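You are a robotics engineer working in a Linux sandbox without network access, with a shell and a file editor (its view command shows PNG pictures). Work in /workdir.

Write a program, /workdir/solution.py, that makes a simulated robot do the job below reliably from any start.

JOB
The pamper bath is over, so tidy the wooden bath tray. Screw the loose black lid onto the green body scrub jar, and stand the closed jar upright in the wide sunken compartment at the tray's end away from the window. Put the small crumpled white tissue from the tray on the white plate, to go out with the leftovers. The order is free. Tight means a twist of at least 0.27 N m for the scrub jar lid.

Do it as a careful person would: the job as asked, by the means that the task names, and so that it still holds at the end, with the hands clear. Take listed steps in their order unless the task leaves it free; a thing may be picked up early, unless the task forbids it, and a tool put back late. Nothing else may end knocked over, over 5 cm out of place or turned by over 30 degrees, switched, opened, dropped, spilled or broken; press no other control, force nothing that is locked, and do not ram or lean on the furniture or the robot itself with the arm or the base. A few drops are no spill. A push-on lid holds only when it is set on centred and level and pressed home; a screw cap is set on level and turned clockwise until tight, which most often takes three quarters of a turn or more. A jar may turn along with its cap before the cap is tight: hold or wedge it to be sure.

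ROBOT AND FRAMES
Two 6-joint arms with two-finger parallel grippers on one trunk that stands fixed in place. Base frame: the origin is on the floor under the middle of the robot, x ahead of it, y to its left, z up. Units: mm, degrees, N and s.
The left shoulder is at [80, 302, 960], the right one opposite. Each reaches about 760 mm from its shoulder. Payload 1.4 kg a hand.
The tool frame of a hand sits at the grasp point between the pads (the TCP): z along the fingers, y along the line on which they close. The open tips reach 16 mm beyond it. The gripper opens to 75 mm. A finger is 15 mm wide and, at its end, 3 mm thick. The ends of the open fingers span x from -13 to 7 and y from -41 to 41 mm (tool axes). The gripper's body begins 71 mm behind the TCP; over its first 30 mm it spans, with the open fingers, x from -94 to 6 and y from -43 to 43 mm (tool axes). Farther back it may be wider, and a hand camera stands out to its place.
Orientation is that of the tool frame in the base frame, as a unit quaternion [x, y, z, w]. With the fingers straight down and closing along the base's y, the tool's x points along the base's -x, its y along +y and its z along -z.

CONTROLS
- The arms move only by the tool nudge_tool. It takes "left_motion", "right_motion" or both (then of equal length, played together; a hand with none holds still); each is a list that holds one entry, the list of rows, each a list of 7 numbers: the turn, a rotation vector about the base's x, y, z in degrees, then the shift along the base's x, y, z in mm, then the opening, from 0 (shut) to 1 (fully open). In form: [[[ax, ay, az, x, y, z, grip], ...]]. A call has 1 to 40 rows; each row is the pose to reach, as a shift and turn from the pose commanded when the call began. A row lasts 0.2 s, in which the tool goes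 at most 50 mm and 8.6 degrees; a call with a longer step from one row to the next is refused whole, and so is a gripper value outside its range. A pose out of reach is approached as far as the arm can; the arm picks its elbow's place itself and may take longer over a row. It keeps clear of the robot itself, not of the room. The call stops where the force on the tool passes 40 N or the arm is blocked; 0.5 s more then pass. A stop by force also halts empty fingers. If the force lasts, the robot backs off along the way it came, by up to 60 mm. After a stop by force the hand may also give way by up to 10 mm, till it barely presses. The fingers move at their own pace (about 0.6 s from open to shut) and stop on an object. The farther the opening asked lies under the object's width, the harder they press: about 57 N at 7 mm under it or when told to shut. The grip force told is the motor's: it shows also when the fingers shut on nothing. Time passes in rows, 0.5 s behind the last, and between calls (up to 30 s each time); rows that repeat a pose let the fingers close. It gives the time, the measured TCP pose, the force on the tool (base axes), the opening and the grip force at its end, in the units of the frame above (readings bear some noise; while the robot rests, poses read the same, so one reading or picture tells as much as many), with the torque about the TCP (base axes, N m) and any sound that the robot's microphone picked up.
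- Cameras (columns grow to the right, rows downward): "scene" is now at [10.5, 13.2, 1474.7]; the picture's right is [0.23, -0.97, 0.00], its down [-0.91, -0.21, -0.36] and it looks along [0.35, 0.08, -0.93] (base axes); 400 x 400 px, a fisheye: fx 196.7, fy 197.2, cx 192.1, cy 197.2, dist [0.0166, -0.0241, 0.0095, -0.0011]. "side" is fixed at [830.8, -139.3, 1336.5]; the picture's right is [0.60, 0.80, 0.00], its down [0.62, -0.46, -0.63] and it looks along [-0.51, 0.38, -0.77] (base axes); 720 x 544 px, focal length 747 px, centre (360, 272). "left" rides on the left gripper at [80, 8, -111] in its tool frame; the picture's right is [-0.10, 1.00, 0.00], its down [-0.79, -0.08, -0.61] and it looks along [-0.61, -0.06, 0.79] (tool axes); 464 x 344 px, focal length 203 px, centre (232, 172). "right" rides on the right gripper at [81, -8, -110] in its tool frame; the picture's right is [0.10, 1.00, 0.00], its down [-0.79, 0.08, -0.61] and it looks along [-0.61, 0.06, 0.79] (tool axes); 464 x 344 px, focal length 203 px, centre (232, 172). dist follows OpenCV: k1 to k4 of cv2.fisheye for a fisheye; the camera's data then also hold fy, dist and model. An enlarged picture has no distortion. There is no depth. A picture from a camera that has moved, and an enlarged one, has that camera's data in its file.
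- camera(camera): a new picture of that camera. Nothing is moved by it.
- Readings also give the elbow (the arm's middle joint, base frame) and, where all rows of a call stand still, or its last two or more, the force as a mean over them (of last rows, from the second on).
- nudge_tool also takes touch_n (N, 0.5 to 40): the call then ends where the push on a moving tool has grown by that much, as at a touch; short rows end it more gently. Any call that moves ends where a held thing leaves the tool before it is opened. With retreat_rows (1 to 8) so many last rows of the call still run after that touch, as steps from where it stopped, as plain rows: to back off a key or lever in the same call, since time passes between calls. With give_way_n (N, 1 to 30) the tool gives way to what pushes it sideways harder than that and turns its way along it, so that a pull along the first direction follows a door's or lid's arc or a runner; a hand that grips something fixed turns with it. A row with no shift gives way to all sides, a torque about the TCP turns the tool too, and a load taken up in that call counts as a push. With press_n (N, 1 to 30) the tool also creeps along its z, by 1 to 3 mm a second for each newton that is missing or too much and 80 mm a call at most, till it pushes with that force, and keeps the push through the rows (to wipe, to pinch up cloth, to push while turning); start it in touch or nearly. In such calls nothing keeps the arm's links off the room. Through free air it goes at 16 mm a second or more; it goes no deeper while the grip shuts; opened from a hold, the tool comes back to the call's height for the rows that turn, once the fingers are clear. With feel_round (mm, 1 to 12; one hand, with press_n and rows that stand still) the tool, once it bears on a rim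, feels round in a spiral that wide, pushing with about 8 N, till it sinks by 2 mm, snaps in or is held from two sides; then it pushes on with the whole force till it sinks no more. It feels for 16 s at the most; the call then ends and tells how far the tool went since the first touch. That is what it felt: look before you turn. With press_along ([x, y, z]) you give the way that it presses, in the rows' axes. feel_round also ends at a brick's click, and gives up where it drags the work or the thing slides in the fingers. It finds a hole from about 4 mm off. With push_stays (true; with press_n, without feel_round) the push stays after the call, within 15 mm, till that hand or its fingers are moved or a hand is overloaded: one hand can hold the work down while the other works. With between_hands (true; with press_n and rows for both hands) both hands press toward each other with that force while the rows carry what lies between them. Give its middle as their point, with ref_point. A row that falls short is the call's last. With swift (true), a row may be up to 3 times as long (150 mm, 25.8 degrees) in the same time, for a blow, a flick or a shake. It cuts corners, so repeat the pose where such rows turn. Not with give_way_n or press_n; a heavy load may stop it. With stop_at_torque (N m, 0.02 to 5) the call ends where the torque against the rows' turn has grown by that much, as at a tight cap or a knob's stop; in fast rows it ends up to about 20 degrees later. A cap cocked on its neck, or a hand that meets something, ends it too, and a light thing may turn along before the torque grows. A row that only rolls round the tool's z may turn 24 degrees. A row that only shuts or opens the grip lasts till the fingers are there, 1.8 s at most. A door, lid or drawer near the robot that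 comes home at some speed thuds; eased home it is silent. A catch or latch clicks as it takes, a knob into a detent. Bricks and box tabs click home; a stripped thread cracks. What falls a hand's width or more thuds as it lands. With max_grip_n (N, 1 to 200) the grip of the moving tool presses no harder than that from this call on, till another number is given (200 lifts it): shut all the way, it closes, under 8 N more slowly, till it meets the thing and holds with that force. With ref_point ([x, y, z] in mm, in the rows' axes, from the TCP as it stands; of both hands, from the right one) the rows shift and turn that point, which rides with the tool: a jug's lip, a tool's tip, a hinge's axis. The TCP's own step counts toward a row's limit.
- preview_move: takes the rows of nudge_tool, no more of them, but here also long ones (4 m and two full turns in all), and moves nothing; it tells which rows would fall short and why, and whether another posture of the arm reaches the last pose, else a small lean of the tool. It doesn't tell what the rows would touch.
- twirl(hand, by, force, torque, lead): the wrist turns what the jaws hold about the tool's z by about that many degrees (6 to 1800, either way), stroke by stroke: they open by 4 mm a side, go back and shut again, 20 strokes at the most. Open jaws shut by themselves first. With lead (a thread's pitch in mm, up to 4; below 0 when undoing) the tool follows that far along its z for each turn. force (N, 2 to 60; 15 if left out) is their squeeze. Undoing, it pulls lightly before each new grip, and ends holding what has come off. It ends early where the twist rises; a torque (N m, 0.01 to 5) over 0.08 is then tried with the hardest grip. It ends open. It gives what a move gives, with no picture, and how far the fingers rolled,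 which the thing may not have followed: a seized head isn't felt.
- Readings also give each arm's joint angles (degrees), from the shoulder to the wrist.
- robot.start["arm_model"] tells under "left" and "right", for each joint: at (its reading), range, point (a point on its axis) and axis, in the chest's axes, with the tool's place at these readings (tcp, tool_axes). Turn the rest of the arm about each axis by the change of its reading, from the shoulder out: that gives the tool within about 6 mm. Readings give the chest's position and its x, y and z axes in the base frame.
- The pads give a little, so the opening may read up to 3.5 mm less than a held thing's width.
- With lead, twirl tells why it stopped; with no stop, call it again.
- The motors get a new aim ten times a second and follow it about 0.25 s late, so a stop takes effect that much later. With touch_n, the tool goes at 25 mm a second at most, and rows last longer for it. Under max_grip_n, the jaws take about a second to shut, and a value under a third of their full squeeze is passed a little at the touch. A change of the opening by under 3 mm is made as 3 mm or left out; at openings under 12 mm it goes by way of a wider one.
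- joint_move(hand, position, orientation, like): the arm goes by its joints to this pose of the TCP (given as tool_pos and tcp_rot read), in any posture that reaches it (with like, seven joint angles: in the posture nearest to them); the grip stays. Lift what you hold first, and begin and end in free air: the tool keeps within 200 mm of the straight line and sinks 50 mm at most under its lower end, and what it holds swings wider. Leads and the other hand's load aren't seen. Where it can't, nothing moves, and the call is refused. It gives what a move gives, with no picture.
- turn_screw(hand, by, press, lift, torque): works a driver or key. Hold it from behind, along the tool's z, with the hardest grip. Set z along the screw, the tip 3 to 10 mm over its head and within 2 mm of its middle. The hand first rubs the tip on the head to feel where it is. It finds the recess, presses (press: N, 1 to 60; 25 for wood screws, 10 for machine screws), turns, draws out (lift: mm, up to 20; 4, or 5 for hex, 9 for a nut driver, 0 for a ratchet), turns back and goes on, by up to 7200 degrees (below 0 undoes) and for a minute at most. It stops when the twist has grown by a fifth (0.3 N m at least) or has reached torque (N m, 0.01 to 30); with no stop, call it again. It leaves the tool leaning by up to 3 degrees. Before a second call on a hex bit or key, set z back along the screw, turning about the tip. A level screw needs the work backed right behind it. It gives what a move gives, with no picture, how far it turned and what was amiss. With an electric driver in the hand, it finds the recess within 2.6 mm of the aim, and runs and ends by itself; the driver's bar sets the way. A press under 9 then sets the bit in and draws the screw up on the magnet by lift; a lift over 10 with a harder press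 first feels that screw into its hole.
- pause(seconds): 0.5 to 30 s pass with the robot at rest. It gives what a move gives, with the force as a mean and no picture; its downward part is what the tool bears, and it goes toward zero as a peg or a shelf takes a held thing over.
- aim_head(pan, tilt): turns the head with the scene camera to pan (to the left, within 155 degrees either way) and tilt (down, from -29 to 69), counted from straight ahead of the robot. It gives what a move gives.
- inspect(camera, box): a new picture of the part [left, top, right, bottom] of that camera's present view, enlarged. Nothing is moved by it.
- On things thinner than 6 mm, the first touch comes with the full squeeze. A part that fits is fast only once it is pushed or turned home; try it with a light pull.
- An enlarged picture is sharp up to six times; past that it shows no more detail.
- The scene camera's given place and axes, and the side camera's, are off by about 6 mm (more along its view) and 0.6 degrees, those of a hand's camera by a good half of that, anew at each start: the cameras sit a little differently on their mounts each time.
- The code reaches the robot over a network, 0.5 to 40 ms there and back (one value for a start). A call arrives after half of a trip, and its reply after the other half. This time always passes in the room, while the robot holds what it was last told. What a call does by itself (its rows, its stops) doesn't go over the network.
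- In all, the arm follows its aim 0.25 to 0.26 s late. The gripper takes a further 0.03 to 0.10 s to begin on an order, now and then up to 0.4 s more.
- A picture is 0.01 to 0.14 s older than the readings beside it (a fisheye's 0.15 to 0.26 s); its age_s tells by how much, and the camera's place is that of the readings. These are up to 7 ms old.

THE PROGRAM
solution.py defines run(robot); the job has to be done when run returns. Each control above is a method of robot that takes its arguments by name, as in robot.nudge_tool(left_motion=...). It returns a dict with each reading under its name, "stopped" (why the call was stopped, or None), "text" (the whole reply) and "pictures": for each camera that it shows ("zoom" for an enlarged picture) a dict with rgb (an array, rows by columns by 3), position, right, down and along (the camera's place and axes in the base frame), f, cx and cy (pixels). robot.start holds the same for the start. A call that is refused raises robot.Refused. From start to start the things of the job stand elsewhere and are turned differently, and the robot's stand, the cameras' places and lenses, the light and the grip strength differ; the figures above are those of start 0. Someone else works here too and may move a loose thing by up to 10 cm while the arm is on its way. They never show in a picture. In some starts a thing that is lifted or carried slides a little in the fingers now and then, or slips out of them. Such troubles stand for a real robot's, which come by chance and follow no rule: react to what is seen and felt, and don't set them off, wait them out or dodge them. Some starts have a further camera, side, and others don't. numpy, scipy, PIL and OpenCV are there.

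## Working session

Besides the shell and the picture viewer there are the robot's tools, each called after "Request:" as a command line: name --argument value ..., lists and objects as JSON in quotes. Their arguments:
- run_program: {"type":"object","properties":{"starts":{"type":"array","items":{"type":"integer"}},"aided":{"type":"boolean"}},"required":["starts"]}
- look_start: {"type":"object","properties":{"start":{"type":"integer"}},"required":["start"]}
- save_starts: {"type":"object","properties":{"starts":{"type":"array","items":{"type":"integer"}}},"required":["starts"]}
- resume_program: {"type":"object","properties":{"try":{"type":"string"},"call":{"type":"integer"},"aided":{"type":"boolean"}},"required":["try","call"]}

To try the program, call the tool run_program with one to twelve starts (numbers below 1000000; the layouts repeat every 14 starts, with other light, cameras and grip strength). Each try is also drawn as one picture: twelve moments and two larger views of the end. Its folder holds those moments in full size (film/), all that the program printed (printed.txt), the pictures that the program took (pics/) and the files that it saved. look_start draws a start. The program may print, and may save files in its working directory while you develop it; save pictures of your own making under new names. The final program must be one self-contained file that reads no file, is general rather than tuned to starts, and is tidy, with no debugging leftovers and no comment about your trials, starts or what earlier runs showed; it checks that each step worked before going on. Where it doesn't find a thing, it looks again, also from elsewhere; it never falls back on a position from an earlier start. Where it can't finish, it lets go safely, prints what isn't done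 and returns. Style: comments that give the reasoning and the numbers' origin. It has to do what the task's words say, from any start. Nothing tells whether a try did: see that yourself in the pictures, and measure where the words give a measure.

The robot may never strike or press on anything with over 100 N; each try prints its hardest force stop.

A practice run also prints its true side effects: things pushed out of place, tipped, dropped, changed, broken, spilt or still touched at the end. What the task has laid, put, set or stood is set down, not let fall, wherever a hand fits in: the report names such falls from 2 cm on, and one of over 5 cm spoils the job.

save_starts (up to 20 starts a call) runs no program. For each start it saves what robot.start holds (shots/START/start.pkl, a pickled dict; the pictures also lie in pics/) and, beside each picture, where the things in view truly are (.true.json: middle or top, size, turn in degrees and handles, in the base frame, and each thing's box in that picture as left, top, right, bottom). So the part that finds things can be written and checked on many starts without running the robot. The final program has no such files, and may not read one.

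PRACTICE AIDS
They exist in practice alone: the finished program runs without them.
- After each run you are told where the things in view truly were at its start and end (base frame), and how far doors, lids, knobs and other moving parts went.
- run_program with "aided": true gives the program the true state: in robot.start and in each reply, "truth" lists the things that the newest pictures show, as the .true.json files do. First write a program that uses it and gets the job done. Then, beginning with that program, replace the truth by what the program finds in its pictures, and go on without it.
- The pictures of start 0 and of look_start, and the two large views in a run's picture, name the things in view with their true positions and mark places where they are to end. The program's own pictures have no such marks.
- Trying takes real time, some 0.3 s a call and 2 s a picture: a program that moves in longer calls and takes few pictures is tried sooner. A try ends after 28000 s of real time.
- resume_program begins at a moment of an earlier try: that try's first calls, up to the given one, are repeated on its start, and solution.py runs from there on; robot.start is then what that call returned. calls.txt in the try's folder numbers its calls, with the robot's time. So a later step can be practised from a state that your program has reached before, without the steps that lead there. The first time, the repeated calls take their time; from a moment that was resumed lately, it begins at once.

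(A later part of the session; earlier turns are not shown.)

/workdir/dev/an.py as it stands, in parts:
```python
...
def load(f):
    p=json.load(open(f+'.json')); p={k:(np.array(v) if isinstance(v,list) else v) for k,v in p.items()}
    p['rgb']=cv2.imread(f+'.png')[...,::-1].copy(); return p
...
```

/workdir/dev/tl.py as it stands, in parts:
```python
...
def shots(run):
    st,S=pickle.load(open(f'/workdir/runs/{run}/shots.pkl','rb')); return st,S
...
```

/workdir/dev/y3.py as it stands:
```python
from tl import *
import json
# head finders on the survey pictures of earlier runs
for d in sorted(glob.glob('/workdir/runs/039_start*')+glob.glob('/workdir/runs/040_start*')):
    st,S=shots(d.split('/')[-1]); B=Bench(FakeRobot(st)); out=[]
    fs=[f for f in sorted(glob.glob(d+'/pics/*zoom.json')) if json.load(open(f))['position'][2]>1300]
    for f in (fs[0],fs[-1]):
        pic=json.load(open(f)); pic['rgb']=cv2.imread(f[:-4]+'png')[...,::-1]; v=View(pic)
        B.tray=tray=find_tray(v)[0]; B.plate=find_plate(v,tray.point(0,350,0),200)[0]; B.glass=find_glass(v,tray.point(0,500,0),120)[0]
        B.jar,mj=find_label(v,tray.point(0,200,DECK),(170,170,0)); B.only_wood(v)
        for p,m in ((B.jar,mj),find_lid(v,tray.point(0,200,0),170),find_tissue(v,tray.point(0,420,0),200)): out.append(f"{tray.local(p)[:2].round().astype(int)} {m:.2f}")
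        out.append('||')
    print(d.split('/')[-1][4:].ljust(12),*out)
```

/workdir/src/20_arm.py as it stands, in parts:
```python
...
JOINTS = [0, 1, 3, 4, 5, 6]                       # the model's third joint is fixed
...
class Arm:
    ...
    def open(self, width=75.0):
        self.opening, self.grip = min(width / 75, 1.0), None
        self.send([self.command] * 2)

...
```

```bash
cd /workdir/dev && sed -i 's/find_lid(v,tray.point(0,200,0),170),find_tissue(v,tray.point(0,420,0),200)/find_lid(v,tray.point(0,200,0),(82,170,0)),find_tissue(v,tray.point(0,420,0),(102,200,0))/' y3.py && time python3 y3.py
```

```text
start1       [-45 177] 0.57 [ 50 199] 0.82 [-80 487] 0.78 || [ 2 84] 0.38 [ 21 262] 0.27 [ 84 538] 0.00 ||
start10      [-47 177] 0.62 [ 49 197] 0.82 [-79 483] 0.84 || [-2 92] 0.50 [ 22 259] 0.32 [ 72 532] 0.00 ||
start11      [-70 178] 0.55 [ 50 200] 0.85 [-79 489] 0.83 || [-5 86] 0.42 [ 19 267] 0.30 [ 84 536] 0.00 ||
start2       [-61 176] 0.57 [ 48 197] 0.84 [-78 483] 0.79 || [-3 87] 0.36 [ 11 261] 0.20 [ 82 530] 0.00 ||
start3       [-41 193] 0.64 [ 49 198] 0.82 [-78 487] 0.83 || [ 0 87] 0.40 [ 22 260] 0.27 [ 72 538] 0.00 ||
start34      [-45 202] 0.64 [ 50 198] 0.83 [-79 486] 0.86 || [ 0 83] 0.43 [ 59 272] 0.55 [ 72 534] 0.00 ||
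start4       [-59 180] 0.57 [ 52 202] 0.85 [-79 491] 0.81 || [ 0 89] 0.49 [ 20 267] 0.30 [ 74 544] 0.00 ||
start5       [-67 195] 0.51 [ 50 198] 0.85 [-80 484] 0.85 || [-1 86] 0.41 [ 17 261] 0.35 [ 72 534] 0.00 ||
start6       [-46 202] 0.69 [ 50 201] 0.81 [-80 492] 0.85 || [ 2 91] 0.45 [ 20 264] 0.33 [ 72 544] 0.00 ||
start7       [-52 190] 0.58 [ 50 198] 0.84 [-78 485] 0.79 || [-1 85] 0.34 [ 25 262] 0.21 [ 84 532] 0.00 ||
start8       [-44 209] 0.61 [ 50 200] 0.83 [-79 487] 0.81 || [ 0 85] 0.51 [ 17 265] 0.32 [ 70 536] 0.00 ||
start9       [-49 182] 0.52 [ 49 197] 0.82 [-78 485] 0.81 || [-1 87] 0.34 [ 20 260] 0.25 [ 84 534] 0.00 ||
start100921  [-49 184] 0.58 [ 51 202] 0.77 [-80 496] 0.76 || [ 0 85] 0.47 [ 13 268] 0.25 [ 88 546] 0.00 ||
start1012    [-58 178] 0.59 [ 50 200] 0.81 [-79 491] 0.79 || [ 0 90] 0.41 [ 20 265] 0.33 [ 78 538] 0.00 ||
start2113    [-59 181] 0.58 [ 51 202] 0.82 [-80 492] 0.79 || [ 6 81] 0.45 [ 26 265] 0.28 [ 86 542] 0.00 ||
start3214    [-43 208] 0.63 [ 50 200] 0.83 [-78 491] 0.82 || [-3 86] 0.46 [ 16 267] 0.27 [ 86 540] 0.00 ||
start4315    [-42 192] 0.62 [ 49 197] 0.79 [-79 483] 0.80 || [-42 192] 0.62 [ 49 197] 0.79 [-79 483] 0.80 ||
start5416    [-39 177] 0.58 [ 48 196] 0.79 [-78 481] 0.78 || [-2 85] 0.44 [ 19 262] 0.27 [ 74 528] 0.00 ||
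start6517    [-52 192] 0.59 [ 52 203] 0.84 [-80 494] 0.82 || [ 5 83] 0.40 [ 18 270] 0.20 [ 88 544] 0.00 ||
start70618   [-61 177] 0.48 [ 49 200] 0.74 [-79 490] 0.76 || [ 5 84] 0.38 [ 22 269] 0.32 [ 86 540] 0.00 ||
start80719   [-50 181] 0.48 [ 49 197] 0.85 [-79 482] 0.82 || [-1 87] 0.32 [ 21 264] 0.23 [ 78 539] 0.63 ||
start90820   [-62 176] 0.57 [ 49 197] 0.85 [-80 483] 0.82 || [-2 87] 0.35 [ 13 261] 0.24 [ 84 532] 0.00 ||
real	0m30.409s
user	0m29.041s
sys	0m2.643s
```

```bash
cd /workdir && ./build r1
```

```text
1605 solution.py
```

Request:
run_program --starts '[10,12,13,14,15,16,17,18,19,20,21,23]' --aided true

```text
start 10: the program ran to its end; ended at 268 s after 146 calls; force stops 0; side effects: none; picture: runs/042_start10/film.png
truly, at the start (base frame, mm): body scrub jar middle [468.0, 123.0, 629.0], turned -49.0 degrees; bath tray's end compartment top [438.0, 28.0, 570.0], turned -45.0 degrees; crumpled tissue middle [665.0, 365.0, 604.0], turned -15.0 degrees; snack plate middle [643.0, 202.0, 598.0], turned -45.0 degrees; scrub jar lid middle [552.0, 71.0, 595.0], turned -45.0 degrees; orange slice middle [722.0, 334.0, 733.0], turned -52.0 degrees; crumpled wrapper middle [631.0, 328.0, 599.0], turned -35.0 degrees; wine glass middle [733.0, 345.0, 697.0], turned -45.0 degrees; lime slice middle [733.0, 346.0, 721.0], turned -50.0 degrees; orange slice middle [743.0, 355.0, 722.0], turned -44.0 degrees
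truly, at the end (base frame, mm): body scrub jar middle [438.0, 33.0, 611.0], turned -108.0 degrees; bath tray's end compartment top [438.0, 28.0, 570.0], turned -45.0 degrees; crumpled tissue middle [632.0, 212.0, 609.0], turned -10.0 degrees; snack plate middle [644.0, 202.0, 598.0], turned -45.0 degrees; scrub jar lid middle [438.0, 33.0, 648.0], turned -14.0 degrees
truly, parts that move: wire book rest turns from 0 (shut) to 35 (open) degrees: -0 at the start, -0 to -0 on the way, -0 at the end

start 12: the program ran to its end; ended at 336 s after 186 calls; force stops 0; side effects: none; picture: runs/042_start12/film.png
truly, at the start (base frame, mm): body scrub jar middle [438.0, 153.0, 629.0], turned -137.0 degrees; bath tray's end compartment top [403.0, 64.0, 570.0], turned -45.0 degrees; crumpled tissue middle [629.0, 400.0, 604.0], turned -15.0 degrees; snack plate middle [608.0, 238.0, 598.0], turned -45.0 degrees; orange slice middle [687.0, 369.0, 733.0], turned -52.0 degrees; wine glass middle [697.0, 380.0, 697.0], turned -45.0 degrees; lime slice middle [698.0, 381.0, 721.0], turned -50.0 degrees; crumpled wrapper middle [595.0, 363.0, 599.0], turned -35.0 degrees; orange slice middle [708.0, 390.0, 722.0], turned -44.0 degrees; scrub jar lid middle [516.0, 106.0, 595.0], turned -45.0 degrees; chocolate bar middle [656.0, 270.0, 604.0], turned -56.0 degrees; bath tray middle [625.0, 286.0, 580.0], turned -45.0 degrees; cheese slice middle [642.0, 200.0, 606.0], turned -33.0 degrees; cheese slice middle [640.0, 201.0, 602.0], turned -38.0 degrees
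truly, at the end (base frame, mm): body scrub jar middle [400.0, 57.0, 611.0], turned 59.0 degrees; bath tray's end compartment top [403.0, 64.0, 570.0], turned -45.0 degrees; crumpled tissue middle [600.0, 242.0, 609.0], turned -12.0 degrees; snack plate middle [608.0, 238.0, 598.0], turned -45.0 degrees; scrub jar lid middle [400.0, 57.0, 648.0], turned -46.0 degrees
truly, parts that move: wire book rest turns from 0 (shut) to 35 (open) degrees: -0 at the start, -0 to -0 on the way, -0 at the end

start 13: the program ran to its end; ended at 274 s after 151 calls; force stops 0; side effects: none; picture: runs/042_start13/film.png
truly, at the start (base frame, mm): body scrub jar middle [391.0, 204.0, 629.0], turned 22.0 degrees; bath tray's end compartment top [368.0, 99.0, 570.0], turned -45.0 degrees; crumpled tissue middle [594.0, 436.0, 604.0], turned -15.0 degrees; snack plate middle [573.0, 273.0, 598.0], turned -45.0 degrees; crumpled wrapper middle [560.0, 399.0, 599.0], turned -35.0 degrees; orange slice middle [651.0, 404.0, 733.0], turned -52.0 degrees; scrub jar lid middle [481.0, 141.0, 595.0], turned -45.0 degrees; wine glass middle [662.0, 416.0, 697.0], turned -45.0 degrees; lime slice middle [662.0, 416.0, 721.0], turned -50.0 degrees; orange slice middle [672.0, 426.0, 722.0], turned -44.0 degrees; bath tray middle [590.0, 321.0, 580.0], turned -45.0 degrees; chocolate bar middle [621.0, 306.0, 604.0], turned -56.0 degrees; cheese slice middle [606.0, 235.0, 606.0], turned -33.0 degrees; cheese slice middle [605.0, 236.0, 602.0], turned -38.0 degrees
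truly, at the end (base frame, mm): body scrub jar middle [367.0, 99.0, 611.0], turned -54.0 degrees; bath tray's end compartment top [368.0, 99.0, 570.0], turned -45.0 degrees; crumpled tissue middle [553.0, 290.0, 609.0], turned -16.0 degrees; snack plate middle [573.0, 273.0, 598.0], turned -45.0 degrees; scrub jar lid middle [367.0, 99.0, 647.0], turned -33.0 degrees; crumpled wrapper middle [560.0, 399.0, 599.0], turned -35.0 degrees; orange slice middle [651.0, 404.0, 733.0], turned -52.0 degrees; wine glass middle [662.0, 416.0, 697.0], turned -45.0 degrees; lime slice middle [662.0, 416.0, 721.0], turned -50.0 degrees; orange slice middle [672.0, 426.0, 722.0], turned -44.0 degrees
truly, parts that move: wire book rest turns from 0 (shut) to 35 (open) degrees: -0 at the start, -0 to -0 on the way, -0 at the end

start 14: the program ran to its end; ended at 245 s after 158 calls; force stops 0; side effects: none; picture: runs/042_start14/film.png
truly, at the start (base frame, mm): body scrub jar middle [399.0, 214.0, 629.0], turned -152.0 degrees; bath tray's end compartment top [368.0, 99.0, 570.0], turned -45.0 degrees; crumpled tissue middle [594.0, 436.0, 604.0], turned -15.0 degrees; snack plate middle [573.0, 273.0, 598.0], turned -45.0 degrees; scrub jar lid middle [481.0, 141.0, 595.0], turned -45.0 degrees; crumpled wrapper middle [560.0, 399.0, 599.0], turned -35.0 degrees; orange slice middle [651.0, 404.0, 733.0], turned -52.0 degrees; cheese slice middle [606.0, 235.0, 606.0], turned -33.0 degrees; cheese slice middle [605.0, 236.0, 602.0], turned -38.0 degrees
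truly, at the end (base frame, mm): body scrub jar middle [358.0, 101.0, 611.0], turned 109.0 degrees; bath tray's end compartment top [368.0, 99.0, 570.0], turned -45.0 degrees; crumpled tissue middle [594.0, 436.0, 604.0], turned -15.0 degrees; snack plate middle [573.0, 273.0, 598.0], turned -45.0 degrees; scrub jar lid middle [358.0, 101.0, 648.0], turned -53.0 degrees; crumpled wrapper middle [560.0, 399.0, 599.0], turned -35.0 degrees; cheese slice middle [606.0, 235.0, 606.0], turned -33.0 degrees; cheese slice middle [605.0, 236.0, 602.0], turned -38.0 degrees; chocolate bar middle [621.0, 306.0, 604.0], turned -56.0 degrees; bath tray middle [590.0, 321.0, 580.0], turned -45.0 degrees; orange slice middle [651.0, 404.0, 733.0], turned -52.0 degrees; wine glass middle [662.0, 416.0, 697.0], turned -45.0 degrees; lime slice middle [662.0, 416.0, 721.0], turned -50.0 degrees; orange slice middle [672.0, 426.0, 722.0], turned -44.0 degrees
truly, parts that move: wire book rest turns from 0 (shut) to 35 (open) degrees: -0 at the start, -0 to -0 on the way, -0 at the end

start 15: the program ran to its end; ended at 389 s after 229 calls; force stops 0; side effects: scrub jar tipped; scrub jar was dropped, not set down; picture: runs/042_start15/film.png
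truly, at the start (base frame, mm): body scrub jar middle [399.0, 194.0, 629.0], turned -128.0 degrees; bath tray's end compartment top [368.0, 99.0, 570.0], turned -45.0 degrees; crumpled tissue middle [594.0, 436.0, 604.0], turned -15.0 degrees; snack plate middle [573.0, 273.0, 598.0], turned -45.0 degrees; scrub jar lid middle [481.0, 141.0, 595.0], turned -45.0 degrees; orange slice middle [651.0, 404.0, 733.0], turned -52.0 degrees; wine glass middle [662.0, 416.0, 697.0], turned -45.0 degrees; lime slice middle [662.0, 416.0, 721.0], turned -50.0 degrees; crumpled wrapper middle [560.0, 399.0, 599.0], turned -35.0 degrees; orange slice middle [672.0, 426.0, 722.0], turned -44.0 degrees; chocolate bar middle [621.0, 306.0, 604.0], turned -56.0 degrees; bath tray middle [590.0, 321.0, 580.0], turned -45.0 degrees; cheese slice middle [606.0, 235.0, 606.0], turned -33.0 degrees; cheese slice middle [605.0, 236.0, 602.0], turned -38.0 degrees
truly, at the end (base frame, mm): body scrub jar middle [335.0, -414.0, 37.0], turned 175.0 degrees; bath tray's end compartment top [368.0, 99.0, 570.0], turned -45.0 degrees; crumpled tissue middle [557.0, 283.0, 609.0], turned -2.0 degrees; snack plate middle [573.0, 273.0, 598.0], turned -45.0 degrees; crumpled wrapper middle [560.0, 399.0, 599.0], turned -35.0 degrees; orange slice middle [651.0, 404.0, 735.0], turned -52.0 degrees; wine glass middle [662.0, 416.0, 697.0], turned -45.0 degrees; lime slice middle [662.0, 416.0, 722.0], turned -50.0 degrees; orange slice middle [672.0, 425.0, 722.0], turned -44.0 degrees
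truly, parts that move: wire book rest turns from 0 (shut) to 35 (open) degrees: -0 at the start, -0 to -0 on the way, -0 at the end

start 16: the program ran to its end; ended at 269 s after 147 calls; force stops 0; side effects: none; picture: runs/042_start16/film.png
truly, at the start (base frame, mm): body scrub jar middle [387.0, 204.0, 629.0], turned 30.0 degrees; bath tray's end compartment top [368.0, 99.0, 570.0], turned -45.0 degrees; crumpled tissue middle [594.0, 436.0, 604.0], turned -15.0 degrees; snack plate middle [573.0, 273.0, 598.0], turned -45.0 degrees; scrub jar lid middle [481.0, 142.0, 595.0], turned -45.0 degrees; orange slice middle [651.0, 405.0, 733.0], turned -51.0 degrees; crumpled wrapper middle [560.0, 399.0, 599.0], turned -35.0 degrees; wine glass middle [662.0, 416.0, 697.0], turned -45.0 degrees; lime slice middle [662.0, 417.0, 721.0], turned -50.0 degrees; orange slice middle [672.0, 426.0, 722.0], turned -44.0 degrees; cheese slice middle [606.0, 235.0, 606.0], turned -33.0 degrees; cheese slice middle [605.0, 236.0, 602.0], turned -38.0 degrees
truly, at the end (base frame, mm): body scrub jar middle [366.0, 104.0, 611.0], turned -69.0 degrees; bath tray's end compartment top [368.0, 99.0, 570.0], turned -45.0 degrees; crumpled tissue middle [565.0, 275.0, 609.0], turned -1.0 degrees; snack plate middle [573.0, 273.0, 598.0], turned -45.0 degrees; crumpled wrapper middle [560.0, 399.0, 599.0], turned -35.0 degrees; orange slice middle [651.0, 405.0, 733.0], turned -51.0 degrees; scrub jar lid middle [366.0, 104.0, 647.0], turned -55.0 degrees; wine glass middle [662.0, 416.0, 697.0], turned -45.0 degrees; lime slice middle [662.0, 417.0, 721.0], turned -50.0 degrees; orange slice middle [672.0, 426.0, 722.0], turned -44.0 degrees
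truly, parts that move: wire book rest turns from 0 (shut) to 35 (open) degrees: -0 at the start, -0 to -0 on the way, -0 at the end

start 17: the program ran to its end; ended at 263 s after 143 calls; force stops 0; side effects: body scrub jar was let fall 5 cm into its place; picture: runs/042_start17/film.png
truly, at the start (base frame, mm): body scrub jar middle [448.0, 166.0, 629.0], turned -51.0 degrees; bath tray's end compartment top [403.0, 64.0, 570.0], turned -45.0 degrees; crumpled tissue middle [629.0, 400.0, 604.0], turned -15.0 degrees; snack plate middle [608.0, 238.0, 598.0], turned -45.0 degrees; scrub jar lid middle [516.0, 106.0, 595.0], turned -45.0 degrees; crumpled wrapper middle [595.0, 363.0, 599.0], turned -35.0 degrees; orange slice middle [687.0, 369.0, 733.0], turned -52.0 degrees; cheese slice middle [642.0, 200.0, 606.0], turned -33.0 degrees; cheese slice middle [640.0, 201.0, 602.0], turned -38.0 degrees; wine glass middle [697.0, 380.0, 697.0], turned -45.0 degrees
truly, at the end (base frame, mm): body scrub jar middle [403.0, 61.0, 611.0], turned -131.0 degrees; bath tray's end compartment top [403.0, 64.0, 570.0], turned -45.0 degrees; crumpled tissue middle [596.0, 243.0, 609.0], turned -5.0 degrees; snack plate middle [608.0, 238.0, 598.0], turned -45.0 degrees; scrub jar lid middle [403.0, 61.0, 647.0], turned -34.0 degrees
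truly, parts that move: wire book rest turns from 0 (shut) to 35 (open) degrees: -0 at the start, -0 to -0 on the way, -0 at the end

start 18: the program ran to its end; ended at 290 s after 168 calls; force stops 0; side effects: lime slice was pushed out of place; picture: runs/042_start18/film.png
truly, at the start (base frame, mm): body scrub jar middle [424.0, 167.0, 629.0], turned -65.0 degrees; bath tray's end compartment top [403.0, 64.0, 570.0], turned -45.0 degrees; crumpled tissue middle [629.0, 400.0, 604.0], turned -15.0 degrees; snack plate middle [608.0, 238.0, 598.0], turned -45.0 degrees; crumpled wrapper middle [595.0, 363.0, 599.0], turned -35.0 degrees; orange slice middle [687.0, 369.0, 733.0], turned -52.0 degrees; wine glass middle [697.0, 380.0, 697.0], turned -45.0 degrees; lime slice middle [698.0, 381.0, 721.0], turned -50.0 degrees; orange slice middle [708.0, 390.0, 722.0], turned -44.0 degrees; scrub jar lid middle [516.0, 106.0, 595.0], turned -45.0 degrees; chocolate bar middle [656.0, 270.0, 604.0], turned -56.0 degrees; bath tray middle [625.0, 286.0, 580.0], turned -45.0 degrees; cheese slice middle [642.0, 200.0, 606.0], turned -33.0 degrees; cheese slice middle [640.0, 201.0, 602.0], turned -38.0 degrees
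truly, at the end (base frame, mm): body scrub jar middle [401.0, 64.0, 611.0], turned -161.0 degrees; bath tray's end compartment top [403.0, 64.0, 570.0], turned -45.0 degrees; crumpled tissue middle [629.0, 400.0, 604.0], turned -15.0 degrees; snack plate middle [608.0, 238.0, 598.0], turned -45.0 degrees; scrub jar lid middle [401.0, 64.0, 647.0], turned -42.0 degrees; cheese slice middle [641.0, 200.0, 606.0], turned -34.0 degrees; cheese slice middle [640.0, 201.0, 602.0], turned -39.0 degrees; chocolate bar middle [656.0, 270.0, 604.0], turned -56.0 degrees; orange slice middle [689.0, 368.0, 739.0], turned -51.0 degrees; lime slice middle [693.0, 374.0, 729.0], turned -53.0 degrees; bath tray middle [625.0, 286.0, 580.0], turned -45.0 degrees; orange slice middle [695.0, 376.0, 719.0], turned -41.0 degrees; wine glass middle [697.0, 380.0, 697.0], turned -45.0 degrees; crumpled wrapper middle [595.0, 363.0, 599.0], turned -35.0 degrees; make-up cloth middle [814.0, 197.0, 647.0], its own corners [[778.0, 156.0, 594.0], [860.0, 237.0, 603.0], [848.0, 234.0, 591.0], [762.0, 158.0, 597.0]], 12% lying open; wire book rest middle [817.0, 233.0, 667.0], turned to -0.0 degrees (shut 0.0, open 35.0)
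truly, parts that move: wire book rest turns from 0 (shut) to 35 (open) degrees: -0 at the start, -0 to -0 on the way, -0 at the end

start 19: the program ran to its end; ended at 269 s after 143 calls; force stops 0; side effects: none; picture: runs/042_start19/film.png
truly, at the start (base frame, mm): body scrub jar middle [466.0, 151.0, 629.0], turned 169.0 degrees; bath tray's end compartment top [438.0, 28.0, 570.0], turned -45.0 degrees; crumpled tissue middle [665.0, 365.0, 604.0], turned -15.0 degrees; snack plate middle [643.0, 202.0, 598.0], turned -45.0 degrees; crumpled wrapper middle [631.0, 328.0, 599.0], turned -35.0 degrees; orange slice middle [722.0, 334.0, 733.0], turned -52.0 degrees; wine glass middle [733.0, 345.0, 697.0], turned -45.0 degrees; lime slice middle [733.0, 346.0, 721.0], turned -50.0 degrees; orange slice middle [743.0, 355.0, 722.0], turned -44.0 degrees; scrub jar lid middle [552.0, 71.0, 595.0], turned -45.0 degrees; bath tray middle [660.0, 250.0, 580.0], turned -45.0 degrees; chocolate bar middle [691.0, 235.0, 604.0], turned -56.0 degrees; cheese slice middle [677.0, 165.0, 606.0], turned -33.0 degrees; cheese slice middle [675.0, 165.0, 602.0], turned -38.0 degrees
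truly, at the end (base frame, mm): body scrub jar middle [441.0, 31.0, 611.0], turned 116.0 degrees; bath tray's end compartment top [438.0, 28.0, 570.0], turned -45.0 degrees; crumpled tissue middle [631.0, 207.0, 609.0], turned -11.0 degrees; snack plate middle [644.0, 202.0, 598.0], turned -45.0 degrees; scrub jar lid middle [441.0, 31.0, 648.0], turned 1.0 degrees
truly, parts that move: wire book rest turns from 0 (shut) to 35 (open) degrees: -0 at the start, -0 to -0 on the way, -0 at the end

start 20: the program ran to its end; ended at 290 s after 154 calls; force stops 0; side effects: lime slice was pushed out of place; picture: runs/042_start20/film.png
truly, at the start (base frame, mm): body scrub jar middle [486.0, 141.0, 629.0], turned 140.0 degrees; bath tray's end compartment top [438.0, 28.0, 570.0], turned -45.0 degrees; crumpled tissue middle [665.0, 365.0, 604.0], turned -15.0 degrees; snack plate middle [643.0, 202.0, 598.0], turned -45.0 degrees; crumpled wrapper middle [631.0, 328.0, 599.0], turned -35.0 degrees; orange slice middle [722.0, 334.0, 733.0], turned -52.0 degrees; wine glass middle [733.0, 345.0, 697.0], turned -45.0 degrees; lime slice middle [733.0, 346.0, 721.0], turned -50.0 degrees; scrub jar lid middle [552.0, 71.0, 595.0], turned -45.0 degrees; orange slice middle [743.0, 355.0, 722.0], turned -44.0 degrees; chocolate bar middle [691.0, 235.0, 604.0], turned -56.0 degrees; bath tray middle [660.0, 250.0, 580.0], turned -45.0 degrees; cheese slice middle [677.0, 165.0, 606.0], turned -33.0 degrees; cheese slice middle [675.0, 165.0, 602.0], turned -38.0 degrees
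truly, at the end (base frame, mm): body scrub jar middle [443.0, 36.0, 611.0], turned 31.0 degrees; bath tray's end compartment top [438.0, 28.0, 570.0], turned -45.0 degrees; crumpled tissue middle [627.0, 202.0, 609.0], turned -4.0 degrees; snack plate middle [643.0, 202.0, 598.0], turned -45.0 degrees; scrub jar lid middle [443.0, 36.0, 648.0], turned -52.0 degrees; cheese slice middle [677.0, 165.0, 606.0], turned -34.0 degrees; cheese slice middle [675.0, 166.0, 602.0], turned -38.0 degrees; chocolate bar middle [691.0, 235.0, 604.0], turned -56.0 degrees; bath tray middle [660.0, 250.0, 580.0], turned -45.0 degrees; orange slice middle [724.0, 331.0, 738.0], turned -67.0 degrees; crumpled wrapper middle [631.0, 328.0, 599.0], turned -35.0 degrees; lime slice middle [731.0, 340.0, 725.0], turned -47.0 degrees; wine glass middle [733.0, 345.0, 697.0], turned -45.0 degrees; make-up cloth middle [849.0, 162.0, 647.0], its own corners [[813.0, 120.0, 594.0], [896.0, 201.0, 602.0], [884.0, 199.0, 591.0], [798.0, 122.0, 597.0]], 12% lying open; wire book rest middle [852.0, 198.0, 667.0], turned to -0.0 degrees (shut 0.0, open 35.0); orange slice middle [742.0, 358.0, 726.0], turned -38.0 degrees
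truly, parts that move: wire book rest turns from 0 (shut) to 35 (open) degrees: -0 at the start, -0 to -0 on the way, -0 at the end

start 21: the program ran to its end; ended at 269 s after 147 calls; force stops 0; side effects: none; picture: runs/042_start21/film.png
truly, at the start (base frame, mm): body scrub jar middle [402.0, 207.0, 629.0], turned -143.0 degrees; bath tray's end compartment top [368.0, 99.0, 570.0], turned -45.0 degrees; crumpled tissue middle [594.0, 436.0, 604.0], turned -15.0 degrees; snack plate middle [573.0, 273.0, 598.0], turned -45.0 degrees; scrub jar lid middle [481.0, 141.0, 595.0], turned -45.0 degrees; crumpled wrapper middle [560.0, 399.0, 599.0], turned -35.0 degrees; orange slice middle [651.0, 404.0, 733.0], turned -52.0 degrees; wine glass middle [662.0, 416.0, 697.0], turned -45.0 degrees; lime slice middle [662.0, 416.0, 721.0], turned -50.0 degrees; chocolate bar middle [621.0, 306.0, 604.0], turned -56.0 degrees; cheese slice middle [606.0, 235.0, 606.0], turned -33.0 degrees; cheese slice middle [605.0, 236.0, 602.0], turned -38.0 degrees; bath tray middle [590.0, 321.0, 580.0], turned -45.0 degrees
truly, at the end (base frame, mm): body scrub jar middle [368.0, 102.0, 611.0], turned 136.0 degrees; bath tray's end compartment top [368.0, 99.0, 570.0], turned -45.0 degrees; crumpled tissue middle [556.0, 291.0, 609.0], turned -11.0 degrees; snack plate middle [573.0, 273.0, 598.0], turned -45.0 degrees; scrub jar lid middle [368.0, 102.0, 647.0], turned -33.0 degrees; crumpled wrapper middle [560.0, 399.0, 599.0], turned -35.0 degrees; orange slice middle [651.0, 404.0, 733.0], turned -52.0 degrees; wine glass middle [662.0, 416.0, 697.0], turned -45.0 degrees; lime slice middle [662.0, 416.0, 721.0], turned -50.0 degrees
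truly, parts that move: wire book rest turns from 0 (shut) to 35 (open) degrees: -0 at the start, -0 to -0 on the way, -0 at the end

start 23: the program ran to its end; ended at 327 s after 187 calls; force stops 0; side effects: scrub jar is still touched; scrub jar/cap is still touched; picture: runs/042_start23/film.png
truly, at the start (base frame, mm): body scrub jar middle [399.0, 199.0, 629.0], turned 70.0 degrees; bath tray's end compartment top [368.0, 99.0, 570.0], turned -45.0 degrees; crumpled tissue middle [594.0, 436.0, 604.0], turned -15.0 degrees; snack plate middle [573.0, 273.0, 598.0], turned -45.0 degrees; scrub jar lid middle [481.0, 141.0, 595.0], turned -45.0 degrees; crumpled wrapper middle [560.0, 399.0, 599.0], turned -35.0 degrees; orange slice middle [651.0, 404.0, 733.0], turned -52.0 degrees; cheese slice middle [606.0, 235.0, 606.0], turned -33.0 degrees; cheese slice middle [605.0, 236.0, 602.0], turned -38.0 degrees; chocolate bar middle [621.0, 306.0, 604.0], turned -56.0 degrees; wine glass middle [662.0, 416.0, 697.0], turned -45.0 degrees; lime slice middle [662.0, 416.0, 721.0], turned -50.0 degrees; bath tray middle [590.0, 321.0, 580.0], turned -45.0 degrees; orange slice middle [672.0, 426.0, 722.0], turned -44.0 degrees
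truly, at the end (base frame, mm): body scrub jar middle [353.0, 126.0, 611.0], turned -50.0 degrees; bath tray's end compartment top [368.0, 99.0, 570.0], turned -45.0 degrees; crumpled tissue middle [594.0, 436.0, 604.0], turned -15.0 degrees; snack plate middle [573.0, 273.0, 598.0], turned -45.0 degrees; scrub jar lid middle [353.0, 126.0, 648.0], turned -43.0 degrees; cheese slice middle [604.0, 237.0, 601.0], turned -39.0 degrees; cheese slice middle [606.0, 236.0, 606.0], turned -34.0 degrees; chocolate bar middle [621.0, 306.0, 604.0], turned -56.0 degrees; bath tray middle [590.0, 321.0, 580.0], turned -45.0 degrees; crumpled wrapper middle [560.0, 399.0, 599.0], turned -35.0 degrees; orange slice middle [651.0, 404.0, 735.0], turned -52.0 degrees; wine glass middle [662.0, 416.0, 697.0], turned -45.0 degrees; lime slice middle [662.0, 416.0, 721.0], turned -50.0 degrees; make-up cloth middle [779.0, 233.0, 647.0], its own corners [[742.0, 191.0, 594.0], [825.0, 272.0, 603.0], [812.0, 270.0, 591.0], [726.0, 193.0, 597.0]], 12% lying open; orange slice middle [672.0, 426.0, 722.0], turned -44.0 degrees
truly, parts that move: wire book rest turns from 0 (shut) to 35 (open) degrees: -0 at the start, -0 to -0 on the way, -0 at the end
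```

```bash
cd /workdir; for s in 10 12 13 14 15 16 17 18 19 20 21 23; do echo "== $s"; grep -E "Trouble|Done|Not done|STOP|TEXT|CRASH" runs/042_start$s/printed.txt | cut -c1-190; done
```

```text
== 10
0.10 -0.03 h46 | 0.12 -0.07 h37 | 0.18 -0.08 h28 | 0.14 -0.04 h19 | 0.15 -0.06 h9 | 0.38 -0.18 h1 | 0.44 -0.22 h-2 | 0.40 -0.21 h-5 | 0.46 -0.27 h-8 | 0.49 -0.28 h-10 | 0.49 -0.33 h-13 | 0.5
Trouble: the right arm does not reach [414.  -8. 648.].
Trouble: the right arm does not reach [414.  -8. 648.].
Done: closing the scrub jar and standing it in the end compartment.
Done: putting the tissue on the plate.
== 12
Trouble: the left hand missed the lid.
0.14 -0.04 h46 | 0.16 -0.02 h37 | 0.10 -0.04 h27 | 0.13 -0.05 h18 | 0.19 -0.04 h8 | 0.30 -0.10 h-2 | 0.29 -0.20 h-5 | 0.40 -0.18 h-8 | 0.44 -0.27 h-12 | 0.53 -0.35 h-15 | 0.58 -0.36 h-19 | 0
Trouble: the right arm does not reach [394.  23. 635.].
Trouble: the right arm does not reach [394.  22. 635.].
Done: closing the scrub jar and standing it in the end compartment.
Done: putting the tissue on the plate.
== 13
0.07 0.01 h46 | 0.14 -0.05 h38 | 0.14 -0.09 h29 | 0.13 -0.02 h20 | 0.12 -0.04 h11 | 0.14 -0.01 h2 | 0.11 0.00 h-7 | 0.18 -0.01 h-16 | 0.28 -0.08 h-24 | 0.33 -0.13 h-26 | 0.41 -0.16 h-29 | 0.
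Trouble: the right arm does not reach [349.  64. 648.].
Trouble: the right arm does not reach [347.  59. 649.].
Done: closing the scrub jar and standing it in the end compartment.
Done: putting the tissue on the plate.
== 14
0.13 -0.04 h45 | 0.17 -0.00 h37 | 0.14 -0.06 h27 | 0.15 -0.04 h18 | 0.19 -0.11 h9 | 0.17 -0.10 h-0 | 0.21 -0.05 h-9 | 0.14 0.01 h-19 | 0.26 -0.03 h-28 | 0.26 -0.08 h-31 | 0.40 -0.16 h-34 | 0
Trouble: the right arm does not reach [364.  74. 645.].
Trouble: the right arm does not reach [364.  74. 645.].
Trouble: the left hand missed the lid.
Trouble: the right arm does not reach [351.  24. 660.].
Trouble: the right arm does not reach [351.  24. 660.].
Trouble: row 1 steps farther than a row can; nothing moved.
Trouble: row 1 steps farther than a row can; nothing moved.
Trouble: row 1 steps farther than a row can; nothing moved.
Trouble: row 1 steps farther than a row can; nothing moved.
Trouble: row 1 steps farther than a row can; nothing moved.
Trouble: row 1 steps farther than a row can; nothing moved.
Trouble: row 1 steps farther than a row can; nothing moved.
Trouble: row 1 steps farther than a row can; nothing moved.
Trouble: row 1 steps farther than a row can; nothing moved.
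Trouble: row 1 steps farther than a row can; nothing moved.
Trouble: row 1 steps farther than a row can; nothing moved.
Trouble: row 1 steps farther than a row can; nothing moved.
Not done: closing the scrub jar and standing it in the end compartment.
Trouble: row 1 steps farther than a row can; nothing moved.
Trouble: row 1 steps farther than a row can; nothing moved.
Trouble: row 1 steps farther than a row can; nothing moved.
Trouble: row 1 steps farther than a row can; nothing moved.
Trouble: row 1 steps farther than a row can; nothing moved.
Trouble: row 1 steps farther than a row can; nothing moved.
Not done: putting the tissue on the plate.
Trouble: row 1 steps farther than a row can; nothing moved.
== 15
0.14 0.02 h46 | 0.17 -0.03 h37 | 0.06 -0.10 h28 | 0.04 -0.05 h19 | 0.26 -0.07 h11 | 0.33 -0.18 h8 | 0.39 -0.26 h5 | 0.42 -0.22 h2 | 0.45 -0.32 h-1 | 0.54 -0.32 h-4 | 0.60 -0.40 h-7 | 0.61 -0
Trouble: the right arm does not reach [342.  59. 649.].
Trouble: the right arm does not reach [342.  59. 649.].
   TEXT 105 heard: thud
Trouble: the jar is not in sight.
Trouble: the right arm does not reach [339.  47. 652.].
Trouble: the right arm does not reach [339.  47. 652.].
Trouble: the jar is not in sight.
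Trouble: the right arm does not reach [339.  47. 652.].
Trouble: the right arm does not reach [339.  47. 652.].
Trouble: the jar is not in sight.
Trouble: the right arm does not reach [339.  47. 652.].
Trouble: the right arm does not reach [339.  47. 652.].
Trouble: the jar is not in sight.
Trouble: the right arm does not reach [339.  47. 652.].
Trouble: the right arm does not reach [339.  47. 652.].
Trouble: the jar is not in sight.
Trouble: the right arm does not reach [339.  47. 652.].
Trouble: the right arm does not reach [339.  47. 652.].
Not done: closing the scrub jar and standing it in the end compartment.
Done: putting the tissue on the plate.
== 16
0.17 -0.07 h46 | 0.11 -0.06 h37 | 0.12 -0.07 h28 | 0.16 -0.07 h19 | 0.16 -0.05 h10 | 0.14 -0.11 h0 | 0.18 -0.09 h-9 | 0.17 -0.06 h-19 | 0.28 -0.13 h-27 | 0.35 -0.15 h-30 | 0.36 -0.20 h-33 | 
Trouble: the right arm does not reach [346.  68. 647.].
Trouble: the right arm does not reach [346.  68. 647.].
Done: closing the scrub jar and standing it in the end compartment.
Done: putting the tissue on the plate.
== 17
0.13 -0.01 h46 | 0.11 -0.06 h37 | 0.14 -0.05 h28 | 0.08 -0.09 h18 | 0.19 -0.07 h9 | 0.20 -0.13 h0 | 0.39 -0.23 h-8 | 0.43 -0.26 h-11 | 0.45 -0.27 h-14 | 0.56 -0.33 h-17 | 0.59 -0.41 h-20 | 0
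Trouble: the right arm does not reach [391.  36. 646.].
Trouble: the right arm does not reach [391.  36. 646.].
Done: closing the scrub jar and standing it in the end compartment.
Done: putting the tissue on the plate.
== 18
   STOP 21 work>take_jar>lift_jar>go>follow>send stopped in row 8 (left hand): the held thing left the tool; the commanded pose is now the 
Trouble: the left arm was stopped: stopped in row 8 (left hand): the held thing left the tool; the commanded pose is now the measured one.
0.10 -0.05 h45 | 0.14 -0.05 h37 | 0.12 -0.01 h28 | 0.13 -0.09 h19 | 0.12 -0.07 h9 | 0.15 -0.07 h0 | 0.14 -0.03 h-9 | 0.13 -0.09 h-19 | 0.19 -0.12 h-28 | 0.35 -0.23 h-36 | 0.35 -0.31 h-39 | 0
Trouble: the right arm does not reach [389.  32. 643.].
Trouble: the right arm does not reach [389.  32. 643.].
Trouble: the jar is not where it was.
Trouble: the right arm does not reach [377.  -9. 658.].
Trouble: the right arm does not reach [377.  -9. 658.].
Done: closing the scrub jar and standing it in the end compartment.
Trouble: row 1 steps farther than a row can; nothing moved.
Trouble: row 1 steps farther than a row can; nothing moved.
Trouble: row 1 steps farther than a row can; nothing moved.
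Trouble: row 1 steps farther than a row can; nothing moved.
Trouble: row 1 steps farther than a row can; nothing moved.
Trouble: row 1 steps farther than a row can; nothing moved.
Not done: putting the tissue on the plate.
Trouble: row 1 steps farther than a row can; nothing moved.
== 19
0.11 -0.08 h46 | 0.16 -0.08 h37 | 0.12 -0.08 h28 | 0.13 -0.04 h19 | 0.17 -0.12 h9 | 0.32 -0.28 h0 | 0.40 -0.32 h-3 | 0.46 -0.39 h-6 | 0.47 -0.41 h-10 | 0.59 -0.52 h-13 | 0.60 -0.47 h-16 | Tr
Trouble: the right arm does not reach [419.  -5. 646.].
Trouble: the right arm does not reach [419.  -5. 646.].
Done: closing the scrub jar and standing it in the end compartment.
Done: putting the tissue on the plate.
== 20
0.19 -0.09 h47 | 0.14 -0.06 h38 | 0.18 -0.08 h29 | 0.16 -0.09 h20 | 0.11 -0.01 h10 | 0.13 -0.05 h2 | 0.12 -0.01 h-7 | 0.14 -0.07 h-16 | 0.18 -0.05 h-26 | 0.24 -0.06 h-34 | 0.28 -0.18 h-43 | 
Trouble: the right arm does not reach [433. -14. 645.].
Trouble: the right arm does not reach [433. -14. 645.].
Done: closing the scrub jar and standing it in the end compartment.
Trouble: the left camera does not make out the tray.
   STOP 150 survey>park>go>follow>send stopped in row 18 (left hand): the arm was blocked; the commanded pose is now the measured
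Trouble: the left arm was stopped: stopped in row 18 (left hand): the arm was blocked; the commanded pose is now the measured one.
Trouble: the left camera does not make out the tray.
Trouble: the left arm does not reach [501. 100. 793.].
Trouble: the left arm does not reach [503.  96. 755.].
Trouble: the left arm does not reach [501. 100. 793.].
Trouble: the left arm does not reach [503.  96. 755.].
Trouble: the left arm does not reach [501. 100. 793.].
Trouble: the left arm does not reach [503.  96. 755.].
Trouble: the left arm does not reach [501. 100. 793.].
Not done: putting the tissue on the plate.
Trouble: the left arm does not reach [503.  96. 755.].
== 21
0.14 -0.07 h46 | 0.11 -0.07 h37 | 0.12 -0.05 h28 | 0.11 -0.02 h19 | 0.16 -0.07 h10 | 0.16 -0.06 h1 | 0.20 -0.04 h-8 | 0.33 -0.16 h-16 | 0.35 -0.20 h-19 | 0.44 -0.25 h-22 | 0.48 -0.30 h-25 | 
Trouble: the right arm does not reach [359.  66. 649.].
Trouble: the right arm does not reach [359.  66. 649.].
Done: closing the scrub jar and standing it in the end compartment.
Done: putting the tissue on the plate.
== 23
Trouble: the left hand missed the lid.
   STOP 87 work>close_jar>hold_jar>go>follow>send stopped in row 15 (right hand): the arm was blocked (forearm on the robot's body); the com
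Trouble: the right arm was stopped: stopped in row 15 (right hand): the arm was blocked (forearm on the robot's body); the commanded pose is now the measured one.
   STOP 142 work>close_jar>hold_jar>settle>go>follow>send stopped in row 5 (right hand): the arm was blocked (forearm on the robot's body); the comm
Trouble: the right arm was stopped: stopped in row 5 (right hand): the arm was blocked (forearm on the robot's body); the commanded pose is now the measured one.
   STOP 145 recover>put_aside>let_go_of_jar>go>follow>send stopped in row 4 (right hand): the arm was blocked; the commanded pose is now the measured
Trouble: the right arm was stopped: stopped in row 4 (right hand): the arm was blocked; the commanded pose is now the measured one.
Trouble: the tray with its plate is not in sight.
Trouble: the left arm does not reach [305. 147. 680.].
Trouble: row 1 steps farther than a row can; nothing moved.
Trouble: the left arm does not reach [305. 147. 680.].
Trouble: row 1 steps farther than a row can; nothing moved.
Trouble: the left arm does not reach [305. 147. 680.].
Not done: closing the scrub jar and standing it in the end compartment.
Trouble: row 1 steps farther than a row can; nothing moved.
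Trouble: the left arm does not reach [305. 147. 680.].
Trouble: row 1 steps farther than a row can; nothing moved.
Trouble: the left arm does not reach [305. 147. 680.].
Trouble: row 1 steps farther than a row can; nothing moved.
Trouble: the left arm does not reach [305. 147. 680.].
Trouble: row 1 steps farther than a row can; nothing moved.
Trouble: the left arm does not reach [305. 147. 680.].
Trouble: row 1 steps farther than a row can; nothing moved.
Trouble: the left arm does not reach [305. 147. 680.].
Trouble: row 1 steps farther than a row can; nothing moved.
Trouble: the left arm does not reach [305. 147. 680.].
Not done: putting the tissue on the plate.
Trouble: row 1 steps farther than a row can; nothing moved.
```

```bash
cd /workdir/dev; cat > z1.py <<'EOF'
from tl import *
run=sys.argv[1]; a,b=int(sys.argv[2]),int(sys.argv[3]); side=sys.argv[4] if len(sys.argv)>4 else 'left'
T=pickle.load(open(f'/workdir/runs/{run}/trace.pkl','rb'))
for t in T:
    if a<=t['n']<=b: print(t['n'],t['name'][:5],'>'.join(w for w in t['who'] if w not in('send','follow'))[-52:].ljust(52),np.array(t[side+'_tool_pos']).round(),np.array(t[side+'_joint angles'])[JOINTS].round(),t[side+'_grip_width'],np.array(t[side+'_ft_force']).round())
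EOF
python3 - <<'EOF'
import pickle
st,_=pickle.load(open('/workdir/runs/042_start10/shots.pkl','rb'))
print(st['arm_model']['right']['range']); print(st['arm_model']['left']['range'])
EOF
python3 z1.py 042_start10 66 100 right
```

```text
[[-148.0, 173.0], [-88.0, 118.0], [0.0, 0.0], [2.0, 175.0], [-88.0, 88.0], [2.0, 178.0], [-118.0, 118.0]]
[[-148.0, 173.0], [-88.0, 118.0], [0.0, 0.0], [2.0, 175.0], [-88.0, 88.0], [2.0, 178.0], [-118.0, 118.0]]
66 nudge work>close_jar>swing_jar>sweep                       [ 331. -303.  851.] [  2.  15. 118.  47.  90. -18.] 75.0 [ 0.  0. -1.]
67 nudge work>close_jar>swing_jar>settle>go                   [ 331. -303.  851.] [  2.  15. 118.  47.  90. -18.] 75.0 [1. 0. 1.]
70 nudge work>close_jar>hold_jar>go                           [ 375. -100.  691.] [ 16.  61. 141. -76.  43. -27.] 75.0 [-0. -2.  3.]
71 nudge work>close_jar>hold_jar>settle>go                    [387. -66. 648.] [ 21.  72. 130. -80.  47. -22.] 75.0 [ 1. -1.  2.]
73 nudge work>close_jar>hold_jar>settle>go                    [412. -16. 649.] [ 27.  76. 120. -82.  51. -15.] 75.0 [ 1. -1.  1.]
75 nudge work>close_jar>hold_jar>settle>go                    [422.  14. 652.] [ 30.  79. 114. -84.  53. -11.] 75.0 [-1. -1.  3.]
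76 nudge work>close_jar>hold_jar>go                           [430.  36. 648.] [ 32.  81. 109. -83.  55.  -9.] 75.0 [-0. -1.  3.]
77 nudge work>close_jar>hold_jar>grasp                        [430.  36. 648.] [ 32.  81. 109. -83.  55.  -9.] 72.0 [-0. -2.  2.]
78 nudge work>close_jar>screw>go                              [430.  36. 647.] [ 32.  81. 109. -83.  55.  -9.] 71.8 [-0. -1.  1.]
79 nudge work>close_jar>screw>go                              [430.  36. 647.] [ 32.  81. 109. -83.  56.  -9.] 71.8 [-1. -1.  1.]
80 nudge work>close_jar>screw>go                              [430.  36. 647.] [ 32.  81. 109. -83.  56.  -9.] 71.8 [ 0. -1.  1.]
81 nudge work>close_jar>screw>go                              [430.  36. 647.] [ 32.  81. 109. -83.  56.  -9.] 71.8 [-0.  0.  0.]
82 nudge work>close_jar>screw>go                              [430.  35. 646.] [ 32.  81. 109. -83.  56. -10.] 71.8 [-0. -0.  2.]
83 nudge work>close_jar>screw>go                              [431.  35. 646.] [ 32.  81. 109. -83.  56. -10.] 71.8 [0. 0. 2.]
84 nudge work>close_jar>screw>go                              [432.  35. 646.] [ 32.  81. 109. -83.  56. -10.] 71.8 [-1. -1.  3.]
85 nudge work>close_jar>screw>go                              [433.  35. 647.] [ 32.  81. 109. -83.  56. -10.] 71.5 [1. 0. 2.]
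86 nudge work>close_jar>screw>go                              [433.  35. 647.] [ 32.  81. 109. -83.  57. -10.] 71.5 [-1.  0.  1.]
87 nudge work>close_jar>screw>go                              [434.  34. 647.] [ 32.  81. 109. -83.  57.  -9.] 71.5 [0. 0. 2.]
88 nudge work>close_jar>screw>go                              [434.  34. 648.] [ 32.  81. 109. -84.  57.  -9.] 71.2 [0. 0. 2.]
89 nudge work>close_jar>screw>go                              [435.  34. 648.] [ 32.  81. 109. -83.  57.  -9.] 71.2 [-2.  0.  2.]
90 nudge work>close_jar>screw>go                              [435.  34. 648.] [ 32.  81. 109. -84.  57.  -9.] 71.0 [-0. -0.  1.]
91 nudge work>close_jar>let_go_of_jar>go                      [435.  34. 648.] [ 32.  81. 109. -84.  57.  -9.] 71.0 [-1.  0.  1.]
92 nudge work>close_jar>let_go_of_jar>open                    [433.  35. 647.] [ 32.  81. 109. -83.  57.  -9.] 75.0 [ 0. -1.  1.]
93 nudge recover>put_aside>let_go_of_jar>go                   [433.  35. 647.] [ 32.  81. 109. -83.  57.  -9.] 75.0 [-0.  0.  1.]
94 nudge recover>put_aside>let_go_of_jar>open                 [433.  35. 647.] [ 32.  81. 109. -83.  57.  -9.] 75.0 [ 0. -0.  2.]
95 nudge recover>put_aside>let_go_of_jar>go                   [433.  35. 647.] [ 32.  81. 109. -83.  57.  -9.] 75.0 [0. 1. 2.]
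96 nudge recover>put_aside>let_go_of_jar>open                 [433.  35. 647.] [ 32.  81. 109. -83.  57.  -9.] 75.0 [0. 1. 1.]
97 nudge recover>set_down>go                                  [432.  35. 647.] [ 32.  81. 109. -83.  56.  -9.] 75.0 [-0.  1.  1.]
98 nudge recover>set_down>go                                  [432.  35. 647.] [ 32.  81. 109. -83.  56.  -9.] 75.0 [-1. -0. -0.]
99 nudge recover>set_down>go                                  [432.  35. 647.] [ 32.  81. 109. -83.  56.  -9.] 75.0 [-0.  0.  0.]
100 nudge recover>set_down>go                                  [432.  35. 646.] [ 32.  81. 109. -83.  56.  -9.] 75.0 [-0.  0.  1.]
```

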